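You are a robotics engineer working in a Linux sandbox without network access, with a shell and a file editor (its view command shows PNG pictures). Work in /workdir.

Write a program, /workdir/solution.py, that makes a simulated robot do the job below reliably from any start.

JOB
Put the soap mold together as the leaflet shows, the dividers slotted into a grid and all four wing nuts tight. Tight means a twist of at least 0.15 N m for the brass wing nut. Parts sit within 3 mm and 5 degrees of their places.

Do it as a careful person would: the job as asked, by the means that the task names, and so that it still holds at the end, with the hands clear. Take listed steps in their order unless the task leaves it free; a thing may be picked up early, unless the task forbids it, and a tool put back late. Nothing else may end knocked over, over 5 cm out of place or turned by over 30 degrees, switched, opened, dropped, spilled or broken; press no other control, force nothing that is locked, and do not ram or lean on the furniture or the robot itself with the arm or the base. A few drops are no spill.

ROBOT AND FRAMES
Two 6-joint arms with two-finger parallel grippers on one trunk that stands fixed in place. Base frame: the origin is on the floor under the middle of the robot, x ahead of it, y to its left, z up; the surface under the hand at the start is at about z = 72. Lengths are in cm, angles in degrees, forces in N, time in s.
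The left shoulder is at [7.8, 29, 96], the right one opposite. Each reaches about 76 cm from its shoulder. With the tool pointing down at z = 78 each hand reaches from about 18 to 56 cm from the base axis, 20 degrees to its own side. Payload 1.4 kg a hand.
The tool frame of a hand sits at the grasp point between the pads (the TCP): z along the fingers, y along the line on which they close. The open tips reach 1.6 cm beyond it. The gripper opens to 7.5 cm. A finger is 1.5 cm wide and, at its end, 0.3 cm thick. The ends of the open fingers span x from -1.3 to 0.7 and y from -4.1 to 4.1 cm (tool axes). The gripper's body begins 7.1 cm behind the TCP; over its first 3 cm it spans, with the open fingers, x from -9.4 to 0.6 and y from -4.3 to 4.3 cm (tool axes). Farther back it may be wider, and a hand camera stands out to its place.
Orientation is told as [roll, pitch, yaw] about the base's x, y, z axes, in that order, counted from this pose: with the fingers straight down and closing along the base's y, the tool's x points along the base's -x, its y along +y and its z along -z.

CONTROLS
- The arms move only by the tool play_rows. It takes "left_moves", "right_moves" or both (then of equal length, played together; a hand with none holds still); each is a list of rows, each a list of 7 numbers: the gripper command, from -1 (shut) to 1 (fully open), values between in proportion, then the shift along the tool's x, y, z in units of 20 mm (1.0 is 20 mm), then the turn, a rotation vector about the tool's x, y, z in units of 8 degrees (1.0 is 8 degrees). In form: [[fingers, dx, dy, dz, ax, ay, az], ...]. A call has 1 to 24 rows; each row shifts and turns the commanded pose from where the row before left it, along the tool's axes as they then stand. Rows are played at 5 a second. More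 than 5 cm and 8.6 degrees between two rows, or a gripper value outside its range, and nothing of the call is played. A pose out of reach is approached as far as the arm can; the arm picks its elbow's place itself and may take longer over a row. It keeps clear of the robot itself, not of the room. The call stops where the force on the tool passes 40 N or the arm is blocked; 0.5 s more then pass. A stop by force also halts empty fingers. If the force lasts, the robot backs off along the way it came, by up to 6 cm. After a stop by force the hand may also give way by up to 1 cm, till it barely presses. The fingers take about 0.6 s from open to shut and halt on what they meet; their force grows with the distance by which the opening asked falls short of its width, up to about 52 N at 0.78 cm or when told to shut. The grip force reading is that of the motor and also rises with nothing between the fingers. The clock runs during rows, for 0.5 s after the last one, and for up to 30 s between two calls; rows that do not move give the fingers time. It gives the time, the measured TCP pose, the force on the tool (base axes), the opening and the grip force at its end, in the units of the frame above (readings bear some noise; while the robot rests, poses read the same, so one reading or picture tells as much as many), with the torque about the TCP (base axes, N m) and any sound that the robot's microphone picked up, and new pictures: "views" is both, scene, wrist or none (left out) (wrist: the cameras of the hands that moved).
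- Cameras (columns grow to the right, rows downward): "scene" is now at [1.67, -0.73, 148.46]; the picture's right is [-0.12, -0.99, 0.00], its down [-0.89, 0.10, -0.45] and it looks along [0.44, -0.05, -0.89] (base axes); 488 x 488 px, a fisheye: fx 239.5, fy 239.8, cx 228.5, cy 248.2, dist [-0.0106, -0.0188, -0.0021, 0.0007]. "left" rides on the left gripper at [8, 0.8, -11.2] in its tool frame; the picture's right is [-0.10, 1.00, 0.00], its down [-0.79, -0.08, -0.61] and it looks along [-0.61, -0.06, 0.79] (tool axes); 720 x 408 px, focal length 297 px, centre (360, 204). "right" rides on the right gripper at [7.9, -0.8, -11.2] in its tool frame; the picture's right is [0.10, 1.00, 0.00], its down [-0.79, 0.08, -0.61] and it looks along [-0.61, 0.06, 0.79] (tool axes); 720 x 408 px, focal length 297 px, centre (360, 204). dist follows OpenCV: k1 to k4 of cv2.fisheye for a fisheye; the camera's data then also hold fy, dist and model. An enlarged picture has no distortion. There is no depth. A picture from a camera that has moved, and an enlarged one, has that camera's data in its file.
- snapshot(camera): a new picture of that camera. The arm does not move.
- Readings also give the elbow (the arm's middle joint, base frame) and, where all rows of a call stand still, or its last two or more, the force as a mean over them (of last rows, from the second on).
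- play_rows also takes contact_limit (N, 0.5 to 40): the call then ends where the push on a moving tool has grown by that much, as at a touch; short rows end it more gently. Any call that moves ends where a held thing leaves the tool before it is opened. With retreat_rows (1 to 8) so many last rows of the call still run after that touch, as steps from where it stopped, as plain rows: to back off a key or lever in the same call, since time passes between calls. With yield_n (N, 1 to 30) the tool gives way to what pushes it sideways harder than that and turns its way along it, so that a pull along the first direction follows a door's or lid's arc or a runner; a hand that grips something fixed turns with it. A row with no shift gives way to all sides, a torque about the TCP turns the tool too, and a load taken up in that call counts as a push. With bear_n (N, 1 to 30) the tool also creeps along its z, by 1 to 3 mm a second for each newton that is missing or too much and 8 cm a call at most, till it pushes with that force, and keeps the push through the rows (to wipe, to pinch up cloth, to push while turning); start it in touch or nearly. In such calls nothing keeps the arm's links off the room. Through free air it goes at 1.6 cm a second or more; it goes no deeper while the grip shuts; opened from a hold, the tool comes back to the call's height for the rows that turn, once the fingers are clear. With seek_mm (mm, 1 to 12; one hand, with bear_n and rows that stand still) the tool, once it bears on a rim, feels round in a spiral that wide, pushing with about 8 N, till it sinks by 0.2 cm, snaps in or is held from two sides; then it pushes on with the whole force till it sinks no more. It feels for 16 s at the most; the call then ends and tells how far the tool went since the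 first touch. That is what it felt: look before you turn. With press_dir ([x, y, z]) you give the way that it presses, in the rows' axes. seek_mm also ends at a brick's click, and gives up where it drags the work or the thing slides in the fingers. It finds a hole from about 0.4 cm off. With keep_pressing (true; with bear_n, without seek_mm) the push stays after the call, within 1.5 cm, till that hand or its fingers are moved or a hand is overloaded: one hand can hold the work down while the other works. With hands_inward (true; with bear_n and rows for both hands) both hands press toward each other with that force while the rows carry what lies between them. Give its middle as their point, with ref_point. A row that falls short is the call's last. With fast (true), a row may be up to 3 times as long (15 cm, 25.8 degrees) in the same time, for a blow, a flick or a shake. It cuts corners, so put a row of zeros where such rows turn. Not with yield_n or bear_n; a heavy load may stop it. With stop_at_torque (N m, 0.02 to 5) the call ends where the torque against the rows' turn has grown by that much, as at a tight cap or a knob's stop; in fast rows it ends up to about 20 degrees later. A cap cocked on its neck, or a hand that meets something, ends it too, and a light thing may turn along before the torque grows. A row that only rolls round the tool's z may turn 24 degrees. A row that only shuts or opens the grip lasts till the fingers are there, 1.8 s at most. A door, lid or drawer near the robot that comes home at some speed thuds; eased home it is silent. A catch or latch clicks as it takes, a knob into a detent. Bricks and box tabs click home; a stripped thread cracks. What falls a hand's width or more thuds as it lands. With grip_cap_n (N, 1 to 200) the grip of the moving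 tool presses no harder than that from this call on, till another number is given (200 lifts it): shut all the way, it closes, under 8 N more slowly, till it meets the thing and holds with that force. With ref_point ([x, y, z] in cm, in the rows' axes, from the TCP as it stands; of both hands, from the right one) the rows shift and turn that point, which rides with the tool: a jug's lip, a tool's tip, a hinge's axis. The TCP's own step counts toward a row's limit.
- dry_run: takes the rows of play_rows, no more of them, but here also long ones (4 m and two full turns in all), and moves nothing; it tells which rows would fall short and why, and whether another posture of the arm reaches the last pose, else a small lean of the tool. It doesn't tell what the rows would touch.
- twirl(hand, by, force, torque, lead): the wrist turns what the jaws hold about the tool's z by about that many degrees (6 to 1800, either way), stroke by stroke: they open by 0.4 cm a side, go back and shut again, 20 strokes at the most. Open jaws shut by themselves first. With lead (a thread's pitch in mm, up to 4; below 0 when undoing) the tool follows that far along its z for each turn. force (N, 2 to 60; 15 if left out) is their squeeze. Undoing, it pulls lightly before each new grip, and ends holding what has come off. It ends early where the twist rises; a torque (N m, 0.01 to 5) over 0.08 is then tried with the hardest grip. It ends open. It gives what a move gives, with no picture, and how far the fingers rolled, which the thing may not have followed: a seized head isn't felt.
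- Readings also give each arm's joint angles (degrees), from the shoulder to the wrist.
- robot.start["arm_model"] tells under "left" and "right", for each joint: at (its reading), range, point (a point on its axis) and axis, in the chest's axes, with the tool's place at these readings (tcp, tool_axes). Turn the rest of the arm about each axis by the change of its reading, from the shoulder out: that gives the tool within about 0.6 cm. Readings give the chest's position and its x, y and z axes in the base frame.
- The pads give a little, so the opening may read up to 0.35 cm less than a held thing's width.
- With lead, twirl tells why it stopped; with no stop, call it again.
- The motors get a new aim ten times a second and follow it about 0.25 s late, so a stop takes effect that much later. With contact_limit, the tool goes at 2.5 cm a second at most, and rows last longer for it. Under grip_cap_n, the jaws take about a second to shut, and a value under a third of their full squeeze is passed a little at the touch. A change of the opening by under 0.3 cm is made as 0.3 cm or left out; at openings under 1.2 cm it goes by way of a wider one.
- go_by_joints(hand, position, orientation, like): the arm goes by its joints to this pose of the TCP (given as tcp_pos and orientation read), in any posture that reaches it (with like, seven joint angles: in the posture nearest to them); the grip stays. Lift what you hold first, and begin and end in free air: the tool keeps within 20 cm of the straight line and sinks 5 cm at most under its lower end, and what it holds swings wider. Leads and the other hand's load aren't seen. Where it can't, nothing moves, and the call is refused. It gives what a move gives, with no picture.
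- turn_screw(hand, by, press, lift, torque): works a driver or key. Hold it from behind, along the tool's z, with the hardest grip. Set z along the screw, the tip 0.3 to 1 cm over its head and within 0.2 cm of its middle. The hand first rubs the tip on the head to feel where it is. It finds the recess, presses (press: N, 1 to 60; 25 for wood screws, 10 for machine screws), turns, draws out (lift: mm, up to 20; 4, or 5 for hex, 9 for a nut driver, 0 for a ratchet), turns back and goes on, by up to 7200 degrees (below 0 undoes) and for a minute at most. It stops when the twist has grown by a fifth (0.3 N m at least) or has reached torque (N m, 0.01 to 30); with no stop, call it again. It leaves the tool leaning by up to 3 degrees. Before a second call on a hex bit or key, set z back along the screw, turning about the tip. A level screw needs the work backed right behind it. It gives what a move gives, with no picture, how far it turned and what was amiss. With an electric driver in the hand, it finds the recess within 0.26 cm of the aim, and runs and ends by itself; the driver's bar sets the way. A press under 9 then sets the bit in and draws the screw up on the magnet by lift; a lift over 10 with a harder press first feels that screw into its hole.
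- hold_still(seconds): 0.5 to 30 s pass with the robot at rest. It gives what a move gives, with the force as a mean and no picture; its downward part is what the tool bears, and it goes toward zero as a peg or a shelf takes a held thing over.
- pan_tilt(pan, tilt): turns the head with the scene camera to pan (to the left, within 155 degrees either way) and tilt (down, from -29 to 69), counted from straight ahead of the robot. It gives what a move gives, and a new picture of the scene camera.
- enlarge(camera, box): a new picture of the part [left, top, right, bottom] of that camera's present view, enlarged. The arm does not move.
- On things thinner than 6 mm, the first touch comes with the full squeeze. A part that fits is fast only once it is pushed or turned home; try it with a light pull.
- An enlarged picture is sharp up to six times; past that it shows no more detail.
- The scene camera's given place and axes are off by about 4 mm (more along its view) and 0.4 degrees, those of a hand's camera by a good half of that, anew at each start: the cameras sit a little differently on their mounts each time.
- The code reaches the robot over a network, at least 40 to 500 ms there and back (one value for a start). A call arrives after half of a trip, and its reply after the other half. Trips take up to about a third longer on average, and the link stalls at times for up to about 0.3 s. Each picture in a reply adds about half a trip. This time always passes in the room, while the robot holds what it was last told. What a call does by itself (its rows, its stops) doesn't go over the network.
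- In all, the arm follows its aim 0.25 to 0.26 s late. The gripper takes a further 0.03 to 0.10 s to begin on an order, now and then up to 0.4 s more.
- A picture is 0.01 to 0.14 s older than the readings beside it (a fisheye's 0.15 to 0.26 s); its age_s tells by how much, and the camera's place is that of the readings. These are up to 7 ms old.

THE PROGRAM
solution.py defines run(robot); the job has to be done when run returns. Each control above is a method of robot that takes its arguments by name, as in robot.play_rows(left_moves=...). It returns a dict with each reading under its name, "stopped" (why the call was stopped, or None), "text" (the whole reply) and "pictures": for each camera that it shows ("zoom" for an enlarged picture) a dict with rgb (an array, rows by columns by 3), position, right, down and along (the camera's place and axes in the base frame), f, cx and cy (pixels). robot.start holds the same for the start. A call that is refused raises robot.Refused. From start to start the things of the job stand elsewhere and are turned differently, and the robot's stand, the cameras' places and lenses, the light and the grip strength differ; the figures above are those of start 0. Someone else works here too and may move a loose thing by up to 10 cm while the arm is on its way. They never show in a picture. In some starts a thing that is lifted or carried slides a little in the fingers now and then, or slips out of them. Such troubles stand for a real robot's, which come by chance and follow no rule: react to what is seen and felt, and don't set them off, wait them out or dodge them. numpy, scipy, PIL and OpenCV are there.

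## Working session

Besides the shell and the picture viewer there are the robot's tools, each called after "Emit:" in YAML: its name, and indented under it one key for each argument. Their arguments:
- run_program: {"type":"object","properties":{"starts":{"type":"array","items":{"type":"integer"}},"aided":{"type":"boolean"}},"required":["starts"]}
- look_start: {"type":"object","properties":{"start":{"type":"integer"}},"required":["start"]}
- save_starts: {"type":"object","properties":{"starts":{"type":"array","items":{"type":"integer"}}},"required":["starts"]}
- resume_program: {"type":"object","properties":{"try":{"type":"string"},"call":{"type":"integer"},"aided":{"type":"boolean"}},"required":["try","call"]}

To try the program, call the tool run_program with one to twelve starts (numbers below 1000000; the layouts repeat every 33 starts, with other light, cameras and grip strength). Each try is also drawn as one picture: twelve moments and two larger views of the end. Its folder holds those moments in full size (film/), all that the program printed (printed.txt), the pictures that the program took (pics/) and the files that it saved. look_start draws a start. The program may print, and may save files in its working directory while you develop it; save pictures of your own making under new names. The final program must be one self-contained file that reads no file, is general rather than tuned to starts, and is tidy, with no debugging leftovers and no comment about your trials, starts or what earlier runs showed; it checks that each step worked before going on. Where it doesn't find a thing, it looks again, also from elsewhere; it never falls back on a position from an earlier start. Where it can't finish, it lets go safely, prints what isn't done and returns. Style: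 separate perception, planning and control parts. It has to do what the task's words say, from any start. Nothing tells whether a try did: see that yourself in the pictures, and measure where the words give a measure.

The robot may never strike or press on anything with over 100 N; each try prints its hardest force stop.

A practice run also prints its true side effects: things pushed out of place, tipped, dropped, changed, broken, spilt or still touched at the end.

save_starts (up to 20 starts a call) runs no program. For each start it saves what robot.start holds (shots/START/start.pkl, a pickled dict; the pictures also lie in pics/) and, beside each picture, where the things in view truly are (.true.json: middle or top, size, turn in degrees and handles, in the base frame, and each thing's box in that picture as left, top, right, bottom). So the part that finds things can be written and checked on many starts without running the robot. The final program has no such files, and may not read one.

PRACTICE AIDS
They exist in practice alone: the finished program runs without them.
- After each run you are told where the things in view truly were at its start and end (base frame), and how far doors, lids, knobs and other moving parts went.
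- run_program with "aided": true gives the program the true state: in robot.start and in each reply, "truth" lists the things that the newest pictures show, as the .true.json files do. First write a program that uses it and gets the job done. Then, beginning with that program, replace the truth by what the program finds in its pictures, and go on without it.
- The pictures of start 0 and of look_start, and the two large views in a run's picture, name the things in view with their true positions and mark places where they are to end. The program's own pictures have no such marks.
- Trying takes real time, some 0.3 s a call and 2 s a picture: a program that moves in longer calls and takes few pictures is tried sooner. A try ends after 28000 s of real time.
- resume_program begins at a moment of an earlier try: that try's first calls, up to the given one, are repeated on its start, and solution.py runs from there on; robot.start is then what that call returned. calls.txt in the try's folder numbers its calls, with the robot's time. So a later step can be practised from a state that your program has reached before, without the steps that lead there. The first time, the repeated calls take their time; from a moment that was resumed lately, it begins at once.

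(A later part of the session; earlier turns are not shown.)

```bash
cd /workdir; cat dev/src/c_vision2.py dev/src/d_arm.py
```

```text
# ======================================================================================
# Perception: finding things on the table
# ======================================================================================

def ramp(values, start, end):
    return np.clip((values - start) / (end - start), 0, 1)


def likeness(looks, material):
    """From 0 to 1, how much pixels look like a material."""
    light, red, blue = np.moveaxis(looks, -1, 0)
    warm, leafy = red - blue, -(red + blue) / 2
    if material == TABLE:
        return ramp(warm, -0.05, -0.2) * ramp(leafy, 0.2, 0.12)
    if material == GREEN:
        return ramp(leafy, 0.1, 0.2) * ramp(red, -0.02, -0.15)
    if material == DARK:
        return ramp(red, 0.0, 0.15) * ramp(light, 4.3, 4.0) * ramp(blue, -0.45, -0.3)
    if material in (WHITE, SHEET):
        return ramp(np.abs(warm - 0.1), 0.45, 0.3) * ramp(light, 4.1, 4.6) * ramp(leafy, 0.2, 0.1)
    if material == PINE:
        return ramp(warm, 0.3, 0.5) * ramp(light, 3.6, 4.2)
    return ramp(warm, 0.2, 0.5)


def rest_pose(kind, rotation):
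    """The pose of a thing turned so, on the table over the origin."""
    corners = np.vstack([solid.corners for solid in SHAPES[kind].solids]) @ rotation.T
    return frame((0, 0, TABLE_Z - corners[:, 2].min()), rotation)


def footprint(body):
    """The convex outline of a body seen from straight above."""
    return cv2.convexHull(apply(body.pose, body.shape.corners)[:, :2].astype(np.float32))[:, 0]


def overlap(a, b):
    """The area that two bodies' footprints share."""
    return cv2.intersectConvexConvex(footprint(a), footprint(b))[0]


class TableMap:
    """Views from one place, laid onto the table's plane."""

    CELL = 0.2
    ORIGIN, SIZE = np.array([8.0, -80.0]), np.array([480, 780])

    def __init__(self, views):
        self.views, self.eye = views, views[0].eye
        spots = self.ORIGIN + self.CELL * np.moveaxis(np.indices(self.SIZE), 0, -1)
        spots = np.dstack([spots, np.full(self.SIZE, TABLE_Z)])
        self.looks, best = np.zeros((*self.SIZE, 3), np.float32), np.zeros(self.SIZE)
        for view in views:
            pixels, depth = view.project(spots)
            inset = np.minimum(pixels, view.size - 1 - pixels).min(2) * (depth > 1)
            better = inset > best
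            self.looks[better], best[better] = view.sample(view.looks, pixels)[better], inset[better]
        self.unknown = best <= 0
        blue = cv2.morphologyEx((likeness(self.looks, TABLE) > 0.7).astype(np.uint8), cv2.MORPH_OPEN,
                                np.ones((9, 9), np.uint8))
        count, labels, stats, _ = cv2.connectedComponentsWithStats(blue)
        large = np.isin(labels, 1 + np.nonzero(stats[1:, 4] > 0.1 * stats[1:, 4].max(initial=0))[0])
        self.table = np.zeros(self.SIZE, np.uint8)
        if large.any():
            cv2.fillConvexPoly(self.table, cv2.convexHull(np.argwhere(large)[:, ::-1]), 1)

    def cells(self, points):
        """Where points appear in the map, as rows and columns."""
        drop = np.maximum(self.eye[2] - points[..., 2:], 1.0)
        spots = self.eye[:2] + (points[..., :2] - self.eye[:2]) * (self.eye[2] - TABLE_Z) / drop
        return (spots - self.ORIGIN) / self.CELL

    def covered(self, bodies):
        mask = np.zeros(self.SIZE, np.uint8)
        for body in bodies:
            for solid in body.shape.solids:
                cells = np.rint(self.cells(apply(body.pose, solid.corners))).astype(np.int32)
                cv2.fillConvexPoly(mask, cv2.convexHull(cells[:, ::-1].copy()), 1)
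        return cv2.dilate(mask, np.ones((3, 3), np.uint8)) > 0

    def _probes(self, pieces, centre):
        """Cells just inside and just outside the outlines of convex pieces, counted from a centre."""
        inside, outside = [], []
        for corners in pieces:
            outline = cv2.convexHull((self.cells(corners) - self.cells(centre)).astype(np.float32))[:, 0]
            for a, b in zip(outline, np.roll(outline, 1, 0)):
                count = int(min(length(b - a) / 6 + 0.7, 14 / len(pieces) + 2))
                spots = a + (b - a) * ((np.arange(count) + 0.5) / max(count, 1))[:, None]
                normal = unit(b - a)[::-1] * (1, -1)
                normal *= np.sign(normal @ (a - outline.mean(0)))
                inside.append(spots - 1.5 * normal)
                outside.append(spots + 2.5 * normal)
        return (np.rint(np.vstack(spots)).astype(int) for spots in (inside, outside))

    def candidates(self, pieces, material, known, yaws, count, spacing=0.4):
        """The likeliest shifts and turns, as poses, of convex pieces of one material."""
        field = likeness(self.looks, material)
        hidden = self.covered(known) | self.unknown
        middle = np.vstack(pieces).mean(0)
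        spots = self.ORIGIN + spacing * np.argwhere(np.ones((self.SIZE * self.CELL / spacing).astype(int)))
        spots = spots[self.table[tuple(((spots - self.ORIGIN) / self.CELL + 0.5).astype(int).T)] > 0]
        cells = np.rint(self.cells(np.column_stack([spots, np.full(len(spots), middle[2])]))).astype(int)
        cells = np.clip(cells, 0, self.SIZE - 1)
        near = cv2.dilate(field * ~hidden, np.ones((4 * len(pieces) ** 2 - 3,) * 2, np.uint8))
        keep = near[tuple(cells.T)] > 0.6
        spots, cells = spots[keep], cells[keep]
        field[hidden] = 0.3
        found = []
        blocks = np.floor(spots / (0.15 * (self.eye[2] - TABLE_Z)))
        for block in np.unique(blocks, axis=0):
            some = (blocks == block).all(1)
            centre = np.r_[spots[some].mean(0), middle[2]]
            for yaw in yaws:
                pose = flat(*centre, yaw) @ frame(-middle)
                inside, outside = (
                    field[tuple(np.moveaxis(np.clip(cells[some, None] + probes, 0, self.SIZE - 1), 2, 0))].mean(1)
                    for probes in self._probes([apply(pose, piece) for piece in pieces], centre))
                worth = inside - 0.8 * outside
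                found += [(worth[i], *spots[some][i], yaw) for i in np.argsort(-worth)[:2]]
        picked = []
        for worth, x, y, yaw in sorted(found, reverse=True):
            if worth > 0.2 and len(picked) < count and all(np.hypot(x - a, y - b) > 2.5 for a, b, _ in picked):
                picked.append((x, y, yaw))
        return [flat(x, y, middle[2], yaw) @ frame(-middle) for x, y, yaw in picked]

    def blobs(self, material, known, least, most):
        """The middles of unexplained patches of a material, with areas between least and most."""
        mask = (likeness(self.looks, material) > 0.5) & ~self.covered(known) & ~self.unknown
        mask = cv2.morphologyEx(mask.astype(np.uint8), cv2.MORPH_CLOSE, np.ones((3, 3), np.uint8))
        mask = cv2.morphologyEx(mask, cv2.MORPH_OPEN, np.ones((2, 2), np.uint8))
        _, _, stats, middles = cv2.connectedComponentsWithStats(mask)
        return [self.ORIGIN + self.CELL * middle[::-1] for stat, middle in zip(stats[1:], middles[1:])
                if least < stat[4] * self.CELL ** 2 < most and self.table[tuple(middle[::-1].astype(int))]]


def best_fit(views, groups, scenery, shift, degrees, gap=4.0):
    """Fits alternative groups of bodies on the table; gives them with their qualities, best first."""
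    rated = [(fit(views, group, [sliding(group, shift, degrees)], scenery, gap=gap).quality(), group)
             for group in groups]
    return sorted(rated, key=lambda pair: -pair[0])


def find_standing(table, kind, material, known, count, rest=np.eye(3)):
    """Up to count things of a kind that rest on the table, turned as given or about the upright."""
    home = rest_pose(kind, rest)
    pieces = [apply(home, SHAPES[kind].corners)]
    poses = table.candidates(pieces, material, known, np.arange(0, 180, 4) * DEG, count + 3)
    groups = [[Body(kind, pose @ home)] for pose in poses]
    found = []
    for quality, (body,) in best_fit(table.views, groups, known, 0.4, 2.5):
        if quality > LEAST_QUALITY and len(found) < count and all(overlap(body, b) < 1 for b in known + found):
            found.append(body)
    return found


def turned_round(body):
    return Body(body.kind, twisted(body.pose, np.r_[0, 0, 0, Z * np.pi], body.position))


def find_base(table):
    sheet = SHAPES["base"].solids[1].corners + Z * TABLE_Z
    poses = table.candidates([sheet], SHEET, [], np.arange(-90, 90, 4) * DEG, 3, spacing=0.6)
    rated = best_fit(table.views, [[Body("base", pose @ frame(Z * TABLE_Z))] for pose in poses], [], 0.5, 2.5)
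    return rated[0][1] if rated and rated[0][0] > LEAST_QUALITY else []


def find_leaflet(table, known):
    foot = np.array([(x, y, TABLE_Z + z) for x, z in ((0, 0), (2.5, 4.7)) for y in both(21.0)])
    poses = table.candidates([foot], SHEET, known, np.arange(-45, 45, 3) * DEG, 4, spacing=0.6)
    rated = best_fit(table.views, [[Body("leaflet", pose @ frame(Z * TABLE_Z))] for pose in poses], known, 1.0, 2)
    return rated[0][1] if rated and rated[0][0] > LEAST_QUALITY else []


def find_rack(table, colour, material, count, known):
    """A full rack, followed by its dividers."""
    homes = [frame((0, (i - (count - 1) / 2) * RACK_PITCH, TABLE_Z + RACK_FLOOR + DIVIDER_HEIGHT / 2))
             for i in range(count)]
    upper = SHAPES[colour + " divider"].corners.clip((-99, -99, -0.5), 99)
    poses = table.candidates([apply(home, upper) for home in homes], material, known,
                             np.arange(-90, 90, 4) * DEG, 3)
    groups = [[Body(colour + " rack", pose @ frame(Z * TABLE_Z))]
              + [Body(colour + " divider", pose @ home) for home in homes] for pose in poses]
    rated = best_fit(table.views, groups, known, 0.4, 2.5)
    return rated[0][1] if rated and rated[0][0] > LEAST_QUALITY else []


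NUT_LYING, NUT_NOSED = turn(X * 90 * DEG), turn(X * 121 * DEG)      # on its side, and tipped onto its wings


def lies(body):
    """Whether a body is a nut that does not stand on its foot."""
    return body.kind == "nut" and body.pose[2, 2] < 0.5


def level_pose(body):
    """A body's pose; for a nut on its side, with its wings rolled level."""
    if not lies(body) or body.pose[2, 2] < -0.3:
        return body.pose
    return frame(body.position, turn(Z * np.arctan2(body.pose[0, 2], -body.pose[1, 2])) @ NUT_LYING)


def resting_freedoms(group, shift, degrees):
    """How things on the table may be off; a nut on its side may also have rolled."""
    first = group[0]
    freedoms = [sliding(group, shift, degrees)]
    if lies(first) and first.pose[2, 2] > -0.3:
        freedoms.append(Freedom(group, first.position, spread_of(0, (0, 0, 12), first.pose[:3, :3])))
    return freedoms


def identify_nut(views, spot, scenery, shift):
    """The nut that fits best with its middle near a spot, lying or standing, and the fit's quality."""
    rated = []
    for rest, span in ((NUT_LYING, 360), (NUT_NOSED, 360), (np.eye(3), 180)):
        for yaw in np.arange(0, span, 36) * DEG:
            pose = rest_pose("nut", turn(Z * yaw) @ rest)
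            nut = Body("nut", shifted(pose, np.r_[spot - 0.85 * pose[:2, 2], 0]))
            rated.append((fit(views, [nut], resting_freedoms([nut], shift, 14), scenery, gap=2.0).quality(), nut))
    return max(rated, key=lambda pair: pair[0])


def find_nuts(table, known, count):
    rated = []
    for spot in table.blobs(BRASS, known, 0.8, 9):
        spot = spot + (table.eye[:2] - spot) * 0.75 / (table.eye[2] - TABLE_Z)
        rated.append(identify_nut(table.views, spot, known, 0.25))
    found = []
    for quality, nut in sorted(rated, key=lambda pair: -pair[0]):
        if quality > LEAST_QUALITY and len(found) < count and all(overlap(nut, b) < 2 for b in known + found):
            found.append(nut)
    return found


def face_grooves(views, wall, scenery):
    """Turns a wall round if its grooves show on the other side."""
    others = [b for b in scenery if b is not wall]
    wall.pose = best_fit(views, [[wall], [turned_round(wall)]], others, 0.05, 0.3, gap=2.0)[0][1][0].pose


LEAST_QUALITY = 0.25
ROUGH_KINDS = ("leaflet", "white rack", "green rack")     # their models are too rough to measure by


def rigid_groups(things):
    """Each rack with the dividers in it, and every other thing alone."""
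    racks = [body for body in things if body.kind.endswith("rack")]
    groups = [[rack] + [b for b in things if b.kind.endswith("divider") and overlap(rack, b) > 2]
              for rack in racks]
    return groups + [[body] for body in things if not any(body in group for group in groups)]


def survey(views):
    """All things of the kit that views from one place show on the table."""
    table = TableMap(views)
    things = find_base(table)
    things += find_leaflet(table, things)
    things += find_rack(table, "green", GREEN, 4, things)
    things += find_rack(table, "white", WHITE, 2, things)
    for kind, material in (("long wall", PINE), ("short wall", PINE), ("bar", DARK)):
        things += find_standing(table, kind, material, things, 2)
    things += find_nuts(table, things, 4)
    for wall in things:
        if wall.kind.endswith("wall"):
            face_grooves(views, wall, things)
    return things


# ======================================================================================
# The arm's kinematics
# ======================================================================================

HANDS = {"left": 1, "right": -1}
SHOULDER = np.array([6.0, 30.0, 96.0])
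SHOULDER_LINK, UPPER_ARM, FOREARM = X * 2.0, Z * 26.4, np.array([24.5, 0, 6.0])
WRIST_LINK, HAND_LINK = Z * -7.4, np.array([-4.4, 0, -16.63])
LINKS = (SHOULDER_LINK, UPPER_ARM, FOREARM, WRIST_LINK, 0 * Z, HAND_LINK)
JOINT_AXES = (Z, Y, Y, Y, X, Z)
JOINT_LOW = np.array([-140, -88, -88, -178, -88, -118]) * DEG
JOINT_HIGH = np.array([140, 118, 85, -2, 88, 118]) * DEG
STIFFNESS = np.array([8000, 8000, 8000, 2500, 1000, 1000])      # of the joints, in N cm per radian
TRUNK = (17.2, 45.0, 87.0)                                      # the hands must stay beyond one of these
WRIST_BAR = (14.5, 45.0, 86.0)                                  # a box that the wrists must keep away from
HAND_OUTLINE = np.array([(x, y * side, z) for side in both(1) for x, y, z in [
    (0, 4.1, 1.6), (0.2, 6.0, -3.5), (-9.9, 5.4, -4.7), (-8.8, 4.8, -10.3), (9.1, 1.3, -11.0), (9.6, 1.5, -13.0)]])


def joints_from_reading(degrees, side):
    """Joint angles as used here: the same senses for both arms, all zero with the tool down."""
    a = np.array(degrees, float)
    return np.array([-side * a[0], a[1], a[3] - 90, a[4] - 90, side * (a[5] - 90), side * a[6]]) * DEG


def joints_as_reading(joints, side):
    q = joints / DEG
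    return [-side * q[0], q[1], 0.0, q[2] + 90, q[3] + 90, side * q[4] + 90, side * q[5]]


class Chain:
    """An arm at some joint angles: each joint's place and axis, and the tool's pose."""

    def __init__(self, joints, side):
        place, rotation = SHOULDER * (1, side, 1), np.eye(3)
        self.places, self.axes = np.zeros((6, 3)), np.zeros((6, 3))
        for i, (angle, axis, link) in enumerate(zip(joints, JOINT_AXES, LINKS)):
            self.places[i], self.axes[i] = place, rotation @ axis
            rotation = rotation @ turn(axis * angle)
            place = place + rotation @ link
        self.tool = frame(place, rotation @ TOOL_DOWN)

    def give(self, direction):
        """How far the tool gives way along a direction, in cm for each newton."""
        return float(((direction @ self.rates()[:3]) ** 2 / STIFFNESS).sum())

    def rates(self, point=None):
        """The twist at a point (the TCP if none is given) for each joint's turn, as columns."""
        point = self.tool[:3, 3] if point is None else point
        return np.hstack([np.cross(self.axes, point - self.places), self.axes]).T


def solve_joints(tools, side):
    """The elbow-up joint angles for one tool pose or many; NaN where the arm is too short."""
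    rotation = tools[..., :3, :3] @ TOOL_DOWN
    wrist = tools[..., :3, 3] - rotation @ HAND_LINK - SHOULDER * (1, side, 1)
    heading = np.arctan2(wrist[..., 1], wrist[..., 0])
    c, s = np.cos(heading)[..., None], np.sin(heading)[..., None]
    ahead = c * rotation[..., 0, :] + s * rotation[..., 1, :]
    aside = c * rotation[..., 1, :] - s * rotation[..., 0, :]
    pitch = np.arctan2(ahead[..., 2], rotation[..., 2, 2])
    out = np.hypot(wrist[..., 0], wrist[..., 1]) - WRIST_LINK[2] * np.sin(pitch) - SHOULDER_LINK[0]
    up = wrist[..., 2] - WRIST_LINK[2] * np.cos(pitch)
    upper, fore, span = UPPER_ARM[2], length(FOREARM), np.hypot(out, up)
    with np.errstate(invalid="ignore"):
        shoulder = np.arctan2(out, up) - np.arccos((upper ** 2 + span ** 2 - fore ** 2) / (2 * upper * span))
        elbow = np.arccos((span ** 2 - upper ** 2 - fore ** 2) / (2 * upper * fore)) \
            - np.arctan2(FOREARM[0], FOREARM[2])
    return np.stack([heading, shoulder, elbow, pitch - shoulder - elbow,
                     -np.arcsin(np.clip(aside[..., 2], -1, 1)), np.arctan2(aside[..., 0], aside[..., 1])], -1)


def read_tools(joints, side):
    """The tool's poses as the robot reads them, for many sets of joint angles."""
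    poses = np.tile(frame(SHOULDER * (1, side, 1)), (len(joints), 1, 1))
    for angles, axis, link in zip(joints.T, JOINT_AXES, LINKS):
        poses[:, :3, :3] = poses[:, :3, :3] @ Rotation.from_rotvec(np.outer(angles, axis)).as_matrix()
        poses[:, :3, 3] += poses[:, :3, :3] @ link
    return poses @ frame(rotation=TOOL_DOWN)


def body_margin(joints, side):
    """How far the hand stays from where the robot keeps it off its trunk and off its own shoulder."""
    tools = read_tools(joints, side)
    x, y, z = np.moveaxis(carried(tools, HAND_OUTLINE), 2, 0)
    trunk = np.max([x - TRUNK[0], np.abs(y) - TRUNK[1], z - TRUNK[2]], 0)
    shoulder = np.hypot(x - SHOULDER[0], y - side * SHOULDER[1]) - 7.5
    roll = carried(tools, np.array([HAND_LINK * (1, 0, 1)]))[:, 0]
    heading, pitch = joints[:, 0], joints[:, 1:4].sum(1)
    up = np.column_stack([np.cos(heading) * np.sin(pitch), np.sin(heading) * np.sin(pitch), np.cos(pitch)])
    wrist = [np.linalg.norm(np.clip(np.abs(place) - WRIST_BAR, 0, None), axis=1) - radius
             for place, radius in ((roll, 6.0), (roll - WRIST_LINK[2] * up, 7.0))]
    return np.min([trunk.min(1), shoulder.min(1), *wrist], 0)


def joint_margin(joints):
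    """How far the joints are from their nearest limit; negative if out of reach."""
    margins = np.minimum(joints - JOINT_LOW, JOINT_HIGH - joints)
    margins[..., 2] = np.minimum(margins[..., 2], joints[..., 2] + 62 * DEG)
    return np.nan_to_num(margins, nan=-1.0).min(-1)


def read_joints(reply, hand):
    """The joint angles that agree best with all of a reply's rounded readings."""
    side = HANDS[hand]
    coarse = joints_from_reading(reply[hand + "_joint angles"], side)
    chain = Chain(coarse, side)
    tool = frame(reply[hand + "_tcp_pos"], tool_rotation(reply[hand + "_orientation"]))
    weights = np.r_[[1 / 0.012] * 3, [1 / (0.1 * DEG)] * 3]
    rates = np.vstack([chain.rates() * weights[:, None], np.eye(6) / (0.1 * DEG),
                       chain.rates(chain.places[2])[:3] * (np.arange(6) < 2) / 0.012])
    misses = np.r_[twist_between(chain.tool, tool) * weights, np.zeros(6),
                   (reply[hand + "_elbow"] - chain.places[2]) / 0.012]
    return coarse + np.linalg.lstsq(rates, misses, rcond=None)[0]


class ArmModel:
    """Where the tool truly is at given joint angles.

    The errors are the joints' offsets, a twist of the shoulder and a twist of the hand.
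    """

    SPREAD = np.r_[np.array([1, 1.2, 1.5, 3, 3, 4]) * DEG, [1.5] * 3, [0.8 * DEG] * 3, [0.4] * 3, [0.4 * DEG] * 3]
    NOISE = np.r_[[0.08] * 3, [0.2 * DEG] * 3]

    def __init__(self, side, errors=np.zeros(18)):
        self.side, self.offsets = side, errors[:6]
        self.shoulder = twisted(np.eye(4), errors[6:12], SHOULDER * (1, side, 1))
        self.hand = twisted(np.eye(4), errors[12:], np.zeros(3))

    def tool(self, joints):
        return self.shoulder @ Chain(joints + self.offsets, self.side).tool @ self.hand

    def joints_for(self, tools):
        return solve_joints(inverse(self.shoulder) @ tools @ inverse(self.hand), self.side) - self.offsets

    @classmethod
    def learnt(cls, side, sightings):
        """The model that fits pairs of joint angles and true tool poses."""
        def misses(sigmas):
            model = cls(side, sigmas * cls.SPREAD)
            raw = np.concatenate([twist_between(model.tool(q), tool) / cls.NOISE for q, tool in sightings])
            return np.r_[3 * np.sign(raw) * np.sqrt(2 * np.hypot(1, raw / 3) - 2), sigmas]
        return cls(side, least_squares(misses, np.zeros(18), diff_step=1e-4).x * cls.SPREAD)
```

```bash
cd /workdir; sed -n 1,330p dev/src/e_plan.py
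```

```text
# ======================================================================================
# Planning: room for the gripper, grasps, ways through the air and the order of moves
# ======================================================================================

FULL_OPENING = 7.5
GRIP_POINT = np.array([-0.25, 0.0, 0.6])                    # the middle of a pad, in tool axes
PAD = np.array([(0.7, 0, 1.55), (-0.52, 0, 1.55), (-2.52, 0, -1.14), (0.7, 0, -1.14)])

Handling = collections.namedtuple("Handling", "thickness depth places lever levels")

# How each part is held: its thickness, how deep the fingertips go, the places along it, the distance from its
# middle up to which it is steady enough to be fitted, and the heights over its seat at which it meets the mold.
HANDLING = {
    "long wall": Handling(2.2, 2.6, (0, 2, 4, 6.5, 9), 4.5, (7.25,)),
    "short wall": Handling(1.4, 2.6, (0, 1.5, 3, 4.5, 6.2), 3.5, (5.0,)),
    "white divider": Handling(0.4, 2.0, (0, 4.2, 8.5), 5.0, (5.0,)),
    "green divider": Handling(0.4, 2.0, (0, 0.5, 4.7), 5.5, (4.9, 2.2)),
    "bar": Handling(2.0, 0.92, (0, 2, 4, 6.5, 8.5), 4.5, (2.25,)),
    "nut": Handling(HUB, 0.0, (0,), 1.0, (1.05,)),
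}
PINCH = 0.45                   # how deep the fingertips go on the hub of a nut that lies
NUT_TOPPLE = 33 * DEG          # a nut that is set down leaning this much falls onto its foot


def seats_of(kind):
    """For each seat of a kind of part, the poses in the base's axes that fill it."""
    floor = PLATE[2]
    either = lambda x, y, z, yaw: [flat(x, y, z, yaw), flat(x, y, z, yaw + np.pi)]
    if kind == "long wall":
        return [[flat(s * (STUD_X - HOLE_SIDE), 0, floor + WALL_HEIGHT / 2, -s * np.pi / 2)] for s in both(1)]
    if kind == "short wall":
        return [[flat(0, s * STUD_Y, floor + WALL_HEIGHT / 2, (1 - s) * np.pi / 2)] for s in both(1)]
    if kind == "white divider":
        return [either(x, 0, floor + DIVIDER_HEIGHT / 2, np.pi / 2) for x in WHITE_PLACES]
    if kind == "green divider":
        return [either(0, y, floor + DIVIDER_HEIGHT / 2, 0) for y in GREEN_PLACES]
    if kind == "bar":
        return [either(0, y, floor + WALL_HEIGHT + BAR_HEIGHT / 2, 0) for y in both(STUD_Y)]
    return [[flat(x, y, floor + WALL_HEIGHT + BAR_HEIGHT, yaw * DEG) for yaw in range(0, 360, 10)]
            for x, y in itertools.product(both(STUD_X), both(STUD_Y))]


# ---- room ----

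def hand_points():
    """Points on gripper, camera and wrist: place, side of the finger, room wanted from things and from the table."""
    rows = []
    heights, backs, thicks = np.array(FINGER_SECTIONS)[::-1].T
    for z, side in itertools.product(np.linspace(1.55, -6.3, 10), both(1)):
        back, thick, up = np.interp(z, heights, backs), np.interp(z, heights, thicks), 1.55 - z
        rows += [(x, side * y, z, side, 0.15 + 0.06 * up, 0.07 * up - 0.1)
                 for x in np.linspace(back, 0.7, int((0.7 - back) / 1.2) + 2) for y in (0, thick)]
    rows += [(x, y, -7.1, 0, 0.7, 0.6) for x in np.linspace(-9.4, 0.7, 8) for y in np.linspace(-4.3, 4.3, 6)]
    rows += [(x, y, -10.1, 0, 0.9, 0.6) for x in np.linspace(-9.4, 0.7, 5) for y in both(4.3)]
    rows += [(x, y, z, 0, 0.7, 0.5) for x in (6.3, 8, 9.6) for y in (-2.2, 0, 2.2) for z in (-13.5, -11.7, -9.9)]
    rows += [(x, 0, -11.5, 0, 1.5, 0.6) for x in (2, 4)]
    rows += [(-4.4 + 3.3 * np.cos(a), 3.3 * np.sin(a), z, 0, 1.7, 0.6)
             for a in np.arange(6) * np.pi / 3 for z in (-13, -17, -21, -25)]
    rows = np.array(rows)
    return rows[:, :3], rows[:, 3], rows[:, 4], rows[:, 5]


def box_points(shape, spacing):
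    """Points spread over the faces of a shape's bounds."""
    ticks = [np.linspace(a, b, int((b - a) / spacing) + 2) for a, b in zip(shape.low, shape.high)]
    points = np.array(list(itertools.product(*ticks)))
    return points[(np.isclose(points, shape.low) | np.isclose(points, shape.high)).any(1)]


def moved(poses, shift):
    poses = np.array(poses, float)
    poses[..., :3, 3] += shift
    return poses


class Terrain:
    """The heights of the things on the table, grown sideways by several margins."""

    CELL = 0.25
    ORIGIN, SIZE = np.array([5.0, -80.0]), np.array([400, 640])
    MARGINS = np.array([0.0, 0.25, 0.5, 1.0, 1.75, 3.0], np.float32)
    HAND, SIDES, WANTED, OVER_TABLE = hand_points()

    def __init__(self, bodies):
        heights = np.zeros(self.SIZE, np.float32)
        for body in bodies:
            for solid in body.shape.solids:
                self._raise(heights, body.pose, solid)
        disks = [cv2.getStructuringElement(cv2.MORPH_ELLIPSE, (2 * int(m / self.CELL) + 1,) * 2)
                 for m in self.MARGINS]
        self.grown = np.stack([cv2.dilate(heights, disk) for disk in disks], -1).reshape(-1, len(disks))

    def _raise(self, heights, pose, solid):
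        corners = apply(pose, solid.corners)
        mask = np.zeros(self.SIZE, np.uint8)
        outline = np.rint((corners[:, :2] - self.ORIGIN) / self.CELL).astype(np.int32)
        cv2.fillConvexPoly(mask, cv2.convexHull(outline[:, ::-1].copy()), 1)
        low = outline.min(0).clip(0)
        cells = np.argwhere(mask[low[0]:outline[:, 0].max() + 1, low[1]:outline[:, 1].max() + 1]) + low
        planes = solid.planes @ inverse(pose)
        planes = planes[planes[:, 2] > 0.2]
        tops = -((self.ORIGIN + self.CELL * cells) @ planes[:, :2].T + planes[:, 3]) / planes[:, 2]
        tops = np.minimum(tops.min(1), corners[:, 2].max())
        heights[tuple(cells.T)] = np.maximum(heights[tuple(cells.T)], tops)

    def clearance(self, points):
        """About how far points are from the nearest thing, up to the widest margin."""
        cells = np.clip(((points[..., :2] - self.ORIGIN) / self.CELL + 0.5).astype(np.intp), 0, self.SIZE - 1)
        above = points[..., 2:].astype(np.float32) - self.grown[cells[..., 0] * self.SIZE[1] + cells[..., 1]]
        return np.minimum(above, self.MARGINS).max(-1)

    def room(self, tools, opening):
        """The room to spare round the hand at many tool poses; negative where it would hit something."""
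        local = self.HAND + np.outer(self.SIDES * opening / 2, Y)
        rooms = []
        for first in range(0, len(tools), 500):
            points = carried(tools[first:first + 500], local)
            free = points[..., 2] > TABLE_Z + self.OVER_TABLE
            rooms.append(np.where(free, self.clearance(points) - self.WANTED, -1.0).min(1))
        return np.concatenate(rooms) if rooms else np.zeros(0)


def shortage(have, plenty):
    """A cost that is nil where there is plenty, one where there is just enough and infinite below that."""
    return np.where(have >= 0, np.clip(1 - have / plenty, 0, 1) ** 2, np.inf)


def reach_cost(arm, tools, rises=(0,)):
    """How awkward it is for an arm to hold tool poses and to go straight up from them."""
    joints = np.array([arm.model.joints_for(moved(tools, Z * rise)) for rise in rises])
    cost = shortage(joint_margin(joints).min(0) - 2 * DEG, 14 * DEG)
    near = np.isfinite(cost) & (tools[..., 0, 3] < 46)
    if near.any():
        cost[near] += shortage(np.min([body_margin(level[near], arm.side) for level in joints], 0) - 0.5, 2.0)
    return cost


def stretch_cost(arm, tools):
    """An arm that is nearly straight makes its small moves less surely."""
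    elbow = np.nan_to_num(arm.model.joints_for(tools)[..., 2])
    return np.clip((-elbow - 15 * DEG) / (33 * DEG), 0, 2) ** 2


def pose_cost(arm, terrain, tools, opening, rises):
    """The reach's cost together with that of too little room."""
    cost = reach_cost(arm, tools, rises)
    possible = np.isfinite(cost)
    cost[possible] += shortage(terrain.room(tools[possible], opening), 1.0)
    return cost


# ---- grasps: tool poses in a part's axes ----

def panel_grasps(kind):
    """Grasps on the faces of a part that stands on edge."""
    handling, grasps = HANDLING[kind], []
    places = sorted({side * place for place in handling.places for side in both(1)})
    tilts = sorted({side * tilt for tilt in (0, 10, 20, 30, 38, 45, 52) for side in both(1)})
    for place, tilt, flip in itertools.product(places, np.array(tilts) * DEG, both(1)):
        axes = tool_axes((np.sin(tilt), 0, -np.cos(tilt)), flip * Y)
        height = SHAPES[kind].high[2] - handling.depth - (PAD @ axes.T)[:, 2].min()
        grasps.append(frame((place - (axes @ GRIP_POINT)[0], 0, height), axes))
    return np.array(grasps)


def pad_point(axes, up, rise):
    """The middle of a pad at some rise over its lowest corner, from the TCP, for tool axes and an up direction."""
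    pad = PAD @ axes.T
    over = pad @ up - (pad @ up).min() - rise
    return np.mean([a + (b - a) * u / (u - v) for a, b, u, v in zip(pad, np.roll(pad, 1, 0), over, np.roll(over, 1))
                    if u * v < 0], 0)


def nut_grasps():
    """Grasps across the hub of a nut that stands, and on the hub's ends for one that lies with its y axis up."""
    grasps = []
    for tilt, flip in itertools.product(np.array([0, 15, -15, 30, -30]) * DEG, both(1)):
        axes = tool_axes((np.sin(tilt), 0, -np.cos(tilt)), flip * Y)
        grasps.append(frame(Z * 0.6 - pad_point(axes, Z, 0.3), axes))
    for tilt, flip in itertools.product(np.array([0, 15, -15, 28, -28, 38, -38, 47, -47]) * DEG, both(1)):
        axes = tool_axes((np.sin(tilt), -np.cos(tilt), 0), flip * Z)
        depth = PINCH + 0.25 * abs(tilt)
        grasps.append(frame((0, HUB / 2 - depth / 3, HUB_HEIGHT / 2) - pad_point(axes, Y, depth * 2 / 3), axes))
    return np.array(grasps)


def pinches(kind, grasp):
    """Whether a grasp holds a nut by the ends of its hub."""
    return kind == "nut" and abs(grasp[2, 1]) > 0.7


def grip_width(kind, grasp):
    return HUB_HEIGHT if pinches(kind, grasp) else HANDLING[kind].thickness


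GRASPS = {kind: nut_grasps() if kind == "nut" else panel_grasps(kind) for kind in HANDLING}


def grasp_cost(kind, grasps, fitting):
    """How unsteady grasps are, for carrying a part or for fitting it."""
    tilt = np.arccos(np.clip(-grasps[..., 2, 2], -1, 1))
    if kind == "nut":
        slant = np.arcsin(np.abs(grasps[..., 0, 2]))
        return np.where((tilt < 9 * DEG) | (not fitting), 0.6 * (slant / (45 * DEG)) ** 2, np.inf)
    lever = np.abs(carried(grasps, GRIP_POINT[None])[..., 0, 0]) / HANDLING[kind].lever
    if fitting:
        return np.where((lever < 1.1) & (tilt < 40 * DEG), 0.6 * lever ** 2 + 0.6 * (tilt / (35 * DEG)) ** 2, np.inf)
    return 0.15 * lever ** 2 + 0.3 * (tilt / (45 * DEG)) ** 2


def resting_tools(kind, rests, grasps):
    """The tool poses for setting a part down at each rest with each grasp."""
    tools = rests[:, None] @ grasps
    if kind == "nut":
        leans = NUT_TOPPLE * (np.abs(grasps[:, 2, 1]) > 0.7)
        topple = np.array([frame(Z * HUB / 2 * np.sin(lean), turn(unit(np.cross(Z, grasp[:3, 2])) * lean))
                           for lean, grasp in zip(leans, grasps)])
        standing = rests[:, 2, 2] > 0.9
        tools[standing] = rests[standing, None] @ topple @ grasps
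    return tools


def jaws_round(body, tool):
    """Where a body reaches from and to across the jaws, within what the fingers sweep on their way in."""
    if body.kind == "nut":
        points = np.vstack([solid.corners for solid in body.shape.solids])
    else:
        points = box_points(body.shape, 0.35)
    x, y, z = apply(inverse(tool) @ body.pose, points).T
    swept = (z < 1.9) & (x < 1.1) & (x > np.interp(z, *np.array(FINGER_SECTIONS)[::-1].T[:2]) - 0.4)
    if body.kind == "nut":
        swept[:] = True
    if not swept.any() or z[swept].min() < -5.5:
        return -np.inf, np.inf
    return y[swept].min(), y[swept].max()


class Pick:
    """One way to take a body. A skewed pick comes in askew, so that the jaws turn the body as they shut."""

    BACK = 3.5

    def __init__(self, arm, body, grasp, skew):
        self.arm, self.body, self.grasp, self.skew, self.opening = arm, body, grasp, skew, None

    @property
    def skewed(self):
        return length(self.skew) > 12 * DEG

    @property
    def tool(self):
        tool = level_pose(self.body) @ self.grasp
        tool = twisted(tool, np.r_[0, 0, 0, self.skew], apply(tool, GRIP_POINT))
        if self.skew.any():
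            span = np.clip(jaws_round(self.body, tool), -9, 9)
            tool = tool @ frame(Y * span.mean())
        return tool

    def before(self, tool):
        """The pose from which the hand comes in."""
        return shifted(tool, self.BACK * unit(Z * 0.5 - tool[:3, 2]))

    def cost(self, terrain):
        """The cost of too little room, with the opening that keeps it lowest."""
        tool = self.tool
        width = np.ptp(jaws_round(self.body, tool)) if self.skew.any() else grip_width(self.body.kind, self.grasp)
        way = np.array([blend(tool, self.before(tool), share) for share in (0, 0.3, 0.6, 1)])
        options = [(float(shortage(terrain.room(way, width + 2 * play).min(), 1.0)) + (1.0 - play), width + 2 * play)
                   for play in (1.0, 0.7, 0.45) if width + 2 * play <= FULL_OPENING]
        cost, self.opening = min(options, default=(np.inf, None))
        if self.skewed and np.isfinite(cost):
            turning = [twisted(self.body.pose, np.r_[0, 0, 0, self.skew * share], apply(tool, GRIP_POINT))
                       for share in (0.3, 0.6, 1)]
            swept = carried(np.array(turning), box_points(self.body.shape, 0.8))
            cost += 4 * np.clip(0.5 - terrain.clearance(swept).min(), 0, 1)
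        return cost + float(reach_cost(self.arm, way).max())


def skews_for(body):
    """Turns by which a pick may be askew, with their costs."""
    yaws = (0, 15, 30, 45, 60, 75, 90) if body.kind == "nut" else (0, 10, 20, 30, 40, 48)
    rolls = {"short wall": (0, 10, 20, 30, 40, 48), "long wall": (0, 10), "bar": (0, 10)}.get(body.kind, (0,))
    if body.kind.endswith("divider"):
        yaws = (0,)
    signed = lambda values: sorted({side * value for value in values for side in both(1)})
    pairs = [(yaw, roll) for yaw in signed(yaws) for roll in signed(rolls)
             if roll == 0 or np.hypot(yaw, roll) < 55]
    skews = np.array([turn_of(turn(Z * yaw * DEG) @ turn(body.pose[:3, 0] * roll * DEG)) for yaw, roll in pairs])
    return skews, np.array([3.0 * any(pair) + (pair[0] / 30) ** 2 + (pair[1] / 25) ** 2 for pair in pairs])


class Route:
    """The cheapest moves that bring a body to one of its goals, if need be by setting it down and taking it anew."""

    SET_DOWN = 1.5
    SPARE = 1.4          # how much wider than the part the fingers are when they let go
    AREA = ((24, 60), (-46, 46))

    def __init__(self, arms, body, goals, terrain, later=None, keep_free=()):
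        """The goals are poses for each arm. If the terrain will change, later is how it will be."""
        self.arms, self.body, self.kind, self.goals = arms, body, body.kind, goals
        self.terrain, self.later, self.keep_free = terrain, later or terrain, keep_free
        self.grasps = GRASPS[self.kind]
        self.opening = HANDLING[self.kind].thickness + self.SPARE
        self.finish = np.array([self._fitting(arm, self.grasps).min(0, initial=np.inf) for arm in arms])
        self.rests = None

    def _fitting(self, arm, grasps):
        """For each goal and grasp, the cost of fitting the part."""
        cost = np.tile(grasp_cost(self.kind, grasps, True), (len(self.goals[arm]), 1))
        steady = np.isfinite(cost)
        tools = (np.array(self.goals[arm]).reshape(-1, 1, 4, 4) @ grasps)[steady]
        level = HANDLING[self.kind].levels[0]
        cost[steady] += pose_cost(arm, self.later, tools, self.opening - 0.4, (0, level + 1)) \
            + stretch_cost(arm, moved(tools, Z * level))
        return cost

    def _free_rests(self):
        """Poses on the table at which the body has room all round."""
        ways = [np.eye(3), NUT_LYING] if self.kind == "nut" else [np.eye(3)]
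        homes = np.array([rest_pose(self.kind, turn(Z * yaw * DEG) @ way) for way in ways for yaw in range(0, 360, 20)])
        spots = np.array([(x, y, 0) for x in np.arange(*self.AREA[0], 3.0) for y in np.arange(*self.AREA[1], 3.0)])
        rests = moved(np.broadcast_to(homes, (len(spots), *homes.shape)), spots[:, None])
        points = carried(rests, box_points(self.body.shape, 3.0))
        points[..., 2] = TABLE_Z
        room = np.min([terrain.clearance(points) for terrain in (self.terrain, self.later)], 0).min(-1)
        free = (room > 1.5) & (points[..., 0].min(-1) > 18) & (np.abs(points[..., 1] + 4).max(-1) < 55)
        for outline in self.keep_free:
            free &= ~within(outline, points).any(-1)
        usable = np.nonzero(free.any(1))[0]
```

```bash
cd /workdir; sed -n 330,600p dev/src/e_plan.py
```

```text
        usable = np.nonzero(free.any(1))[0]
        chosen, apart = [], np.full(len(usable), 8.0)
        worth = np.minimum(room[usable], 3).mean(1) / 3 * free[usable].mean(1) ** 0.3
        while len(chosen) < min(len(usable), 45):
            chosen.append(usable[np.argmax(apart * worth)])
            apart = np.minimum(apart, np.linalg.norm(spots[usable] - spots[chosen[-1]], axis=1))
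        rests, room = rests[chosen][free[chosen]], room[chosen][free[chosen]]
        return rests, shortage(room - 1.5, 1.5) * 0.5 + 1.5 * (rests[:, 2, 2] < 0.5)

    def _setting_down(self, arm, grasps, terrain):
        tools = resting_tools(self.kind, self.rests, grasps)
        toppling = np.outer(self.rests[:, 2, 2] > 0.9, [pinches(self.kind, grasp) for grasp in grasps])
        cost = np.zeros(toppling.shape)
        for some, opening in ((toppling, HUB_HEIGHT + 0.3), (~toppling, self.opening)):
            cost[some] = pose_cost(arm, terrain, tools[some], opening, (0, 3))
        return cost + self.cramped[:, None] + self.SET_DOWN

    def _explore(self):
        """Works out what it costs to finish from each rest, and with each grasp in hand."""
        if self.rests is not None:
            return
        self.rests, self.cramped = self._free_rests()
        self.resting, self.holding = np.full(len(self.rests), np.inf), np.full_like(self.finish, np.inf)
        if self.kind.endswith("divider") or not len(self.rests):
            self.rests, self.cramped, self.resting = self.rests[:0], self.cramped[:0], self.resting[:0]
            return
        taking = np.array([pose_cost(arm, self.later, self.rests[:, None] @ self.grasps, self.opening + 0.6, (0, 3))
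                           for arm in self.arms])
        leaving = taking + self.cramped[:, None] + self.SET_DOWN
        if self.kind == "nut" or self.later is not self.terrain:
            leaving = np.array([self._setting_down(arm, self.grasps, self.terrain) for arm in self.arms])
        taking += grasp_cost(self.kind, self.grasps, False)
        for _ in range(3):
            self.resting = (taking + np.minimum(self.finish, self.holding)[:, None]).min((0, 2))
            self.holding = (leaving + self.resting[:, None]).min(1)

    def _best_pick(self, onward, skews, skew_costs):
        """The cheapest pick, given the cost of going on with each arm and grasp."""
        tools = level_pose(self.body) @ self.grasps
        pivots = carried(tools, GRIP_POINT[None])[:, 0]
        turns = Rotation.from_rotvec(skews).as_matrix()[:, None]
        askew = np.tile(tools, (len(skews), 1, 1, 1))
        askew[..., :3, :3] = turns @ tools[:, :3, :3]
        askew[..., :3, 3] = pivots + (turns @ (tools[:, :3, 3] - pivots)[..., None])[..., 0]
        base = onward[:, None] + skew_costs[:, None] + grasp_cost(self.kind, self.grasps, False)
        guess = base + np.array([reach_cost(arm, askew, (0, 2)) for arm in self.arms])
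        best, least = None, np.inf
        for index in np.argsort(guess, axis=None)[:1500]:
            a, s, g = np.unravel_index(index, guess.shape)
            if not guess[a, s, g] < least:
                break
            pick = Pick(self.arms[a], self.body, self.grasps[g], skews[s])
            cost = base[a, s, g] + pick.cost(self.terrain)
            if cost < least:
                best, least = pick, cost
        return least, best

    def pick(self, clearing=False):
        """The cost of the whole route and its first pick; clearing says that the body is only to be put aside."""
        straight = np.zeros((1, 3)), np.zeros(1)
        cost, pick = (np.inf, None) if clearing else self._best_pick(self.finish, *straight)
        if cost > self.SET_DOWN:
            self._explore()
            cost, pick = self._best_pick(self.holding if clearing else np.minimum(self.finish, self.holding), *straight)
        if cost > 3 * self.SET_DOWN + 2:
            onward = self.holding + self.SET_DOWN * (self.kind == "nut")
            cost, pick = min((cost, pick), self._best_pick(onward, *skews_for(self.body)), key=lambda pair: pair[0])
        return cost, pick

    def place(self, arm, grasp, clearing=False, upright=None):
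        """Where to take the held body: its pose there, the tool's pose, and whether that is a goal.

        With upright, the body is only set down, standing (True) or lying (False).
        """
        fitting = self._fitting(arm, grasp[None])[:, 0] + (np.inf if clearing or upright is not None else 0)
        least = fitting.min(initial=np.inf)
        if least > self.SET_DOWN:
            self._explore()
            cost = self._setting_down(arm, grasp[None], self.terrain)[:, 0] + self.resting
            if upright is not None:
                cost[(self.rests[:, 2, 2] > 0.9) != upright] = np.inf
            cost += 0.004 * np.linalg.norm(self.rests[:, :3, 3] - self.body.position, axis=1)
            if cost.min(initial=np.inf) < least:
                rest = self.rests[cost.argmin()]
                return rest, resting_tools(self.kind, rest[None], grasp[None])[0, 0], False
        if not np.isfinite(least):
            raise Trouble(f"no place to take the {self.kind} to")
        goal = self.goals[arm][fitting.argmin()]
        return goal, goal @ grasp, True


def within(outline, points):
    """Which points lie inside a convex outline, seen from above."""
    planes = ConvexHull(outline).equations
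    return (points[..., :2] @ planes[:, :2].T + planes[:, 2] < 0).all(-1)


def grown(outline, margin):
    ring = margin * np.array([(np.cos(a), np.sin(a)) for a in np.arange(8) * np.pi / 4])
    return cv2.convexHull((outline[:, None] + ring).reshape(-1, 2).astype(np.float32))[:, 0]


# ---- the screwing stroke ----

STROKE = 100 * DEG          # a stroke takes the last joint from this angle to its opposite


def upright_tool(arm, position, wrist):
    """The tool pointing straight down at a position, with the last joint at an angle."""
    tool = frame(position, TOOL_DOWN)
    for _ in range(6):
        joints = arm.model.joints_for(tool)
        if np.isnan(joints).any():
            joints = arm.model.joints_for(blend(tool, frame(SHOULDER * (1, arm.side, 1), tool[:3, :3]), 0.3))
        tool = frame(position, turn(Z * np.nan_to_num(wrap(wrist - joints[5]))) @ tool[:3, :3])
    return tool


def stroke_cost(arm, position):
    wrists = np.linspace(STROKE, -STROKE, 5)
    return float(reach_cost(arm, np.array([upright_tool(arm, position, w) for w in wrists]), (0, 3)).max())


def goals_for(arms, kind, seats):
    """For each arm, the poses at which it may bring a part to one of some seats."""
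    if kind != "nut":
        return {arm: [pose for seat in seats for pose in seat] for arm in arms}
    goals = {arm: [] for arm in arms}
    for arm, seat in itertools.product(arms, seats):
        position = seat[0][:3, 3]
        if stroke_cost(arm, position + Z * 2) < 0.5:
            yaw = yaw_of(upright_tool(arm, position + Z * 2, STROKE))
            goals[arm] += [flat(*position, yaw), flat(*position, yaw + np.pi)]
    return goals


# ---- drawing the base within reach ----

def base_place_cost(arms, pose):
    """How awkward it is to reach all seats with the base at a pose."""
    cost = sum(min(stroke_cost(arm, apply(pose, seat[0][:3, 3] + 2 * Z)) for arm in arms) for seat in seats_of("nut"))
    for kind in HANDLING.keys() - {"nut"}:
        steady = GRASPS[kind][grasp_cost(kind, GRASPS[kind], True) < 0.3]
        for seat in seats_of(kind):
            tools = (pose @ np.array(seat))[:, None] @ steady
            costs = [np.min(reach_cost(arm, tools, (0, HANDLING[kind].levels[0] + 1))
                            + grasp_cost(kind, steady, True)) for arm in arms]
            cost += min(costs) + 0.3 * min(max(costs), 1)
    return cost


def corridor(base, goal):
    """The ground that the base sweeps on its way to a goal."""
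    return cv2.convexHull(np.vstack([footprint(base), footprint(Body("base", goal))]))[:, 0]


def in_the_way(things, base, goal):
    """The things that the base would push on its way, or that would lie too near it to be taken."""
    def blocks(body):
        near = {"nut": 3.5, "bar": 2.0}.get(body.kind, 0.7)
        zones = grown(corridor(base, goal), 0.6), grown(footprint(Body("base", goal)), near)
        return any(cv2.intersectConvexConvex(zone, footprint(body))[0] > 0.05 for zone in zones)
    return [body for body in things if body is not base and blocks(body)]


def stud_grasp(arm, terrain, base, goal):
    """The cost of drawing the base to a goal by the near stud on an arm's side, and the grasp in the base's axes."""
    options = []
    for tilt, yaw in itertools.product(np.arange(0, 46, 7.5) * DEG, np.array([0, -15, 15, -30]) * DEG * arm.side):
        axes = turn(Z * yaw) @ turn(Y * -tilt) @ TOOL_DOWN
        grasp = frame(np.array([-STUD_X, arm.side * STUD_Y, STUD_TOP - 3.0]) - axes @ GRIP_POINT, axes)
        tools = np.array([blend(base.pose, goal, share) @ grasp for share in np.linspace(0, 1, 6)])
        options.append((pose_cost(arm, terrain, tools, 2.6, (0, 3)).max() + 0.5 * (tilt + abs(yaw)), grasp))
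    return min(options, key=lambda option: option[0])


def base_goal(arms, things, base):
    """Where to draw the base, so that all seats can be reached and little has to be put aside first."""
    terrain = Terrain([body for body in things if body is not base])
    options = []
    for x, y in itertools.product(np.arange(32, 43, 2.0), base.position[1] + np.arange(-9, 10, 1.5)):
        goal = flat(x, y, TABLE_Z)
        kinds = [body.kind for body in in_the_way(things, base, goal)]
        burden = sum({"nut": 0.1, "bar": 1.0, "short wall": 1.0, "long wall": 1.2}.get(kind, 20) for kind in kinds)
        options.append((burden + 0.03 * length(goal[:3, 3] - base.position), x, y))
    best, least = None, np.inf
    for burden, x, y in sorted(options):
        goal = flat(x, y, TABLE_Z)
        if burden < least:
            burden += base_place_cost(arms, goal)
        if burden < least:
            burden += 0.5 * sum(stud_grasp(arm, terrain, base, goal)[0] for arm in arms)
        if burden < least:
            best, least = goal, burden
    if best is None:
        raise Trouble("there is no way to draw the base within reach")
    return best


# ---- ways through the air ----

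def joint_line(start, end, step=2.0 * DEG):
    return np.linspace(start, end, int(np.abs(end - start).max() / step) + 2)


def way_through_air(arm, terrain, goal):
    """Legs of joint angles that lead an arm, with its load, up, across and down to other joint angles."""
    load = apply(arm.hold, box_points(arm.load.shape, 1.2)) if arm.load else np.zeros((0, 3))
    opening = max(arm.width, arm.opening)

    def room(path):
        tools = np.array([arm.model.tool(joints) for joints in path])
        points = carried(tools, load)
        under = np.minimum(terrain.clearance(points), points[..., 2] - TABLE_Z).min(1, initial=3) - 0.2
        return np.min([terrain.room(tools, opening), under, tools[:, 2, 3] - TABLE_Z - 1.6,
                       3 * body_margin(np.array(path), arm.side)], 0)

    def raised(joints, height, back):
        """The way from some joint angles up to a height, drawing in toward the shoulder as far as is needed."""
        tool = arm.model.tool(joints)
        inward = unit((SHOULDER * (1, arm.side, 1) - tool[:3, 3]) * (1, 1, 0))
        up = max(height - tool[2, 3], 0)
        for pull in back + np.array([0, 2, 4, 7, 11]):
            path = arm.model.joints_for(np.array([shifted(tool, (Z * up + inward * pull) * share)
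                                                  for share in np.linspace(0, 1, int(up + pull) + 2)]))
            if joint_margin(path).min() > min(joint_margin(joints), 2 * DEG) - 1 * DEG:
                return path
        return np.array([joints, joints])

    options = []
    for height, back in ((0, 0), (81, 0), (85, 0), (88, 0), (91, 0), (95, 0), (100, 0), (88, 6), (94, 8), (102, 10)):
        up, down = raised(arm.joints, height, back), raised(goal, height, back)[::-1]
        legs = up, joint_line(up[-1], down[0]), down
        first, across, last = (room(leg) for leg in legs)
        spare = min(first.min() - min(first[0], 0.3), last.min() - min(last[-1], 0.3), across.min() - 1.0)
        if spare > -0.15:
            return legs
        options.append((spare, legs))
    spare, legs = max(options, key=lambda option: option[0])
    if spare < -1.0:
        raise Trouble(f"the {arm.hand} arm finds no free way")
    return legs
```

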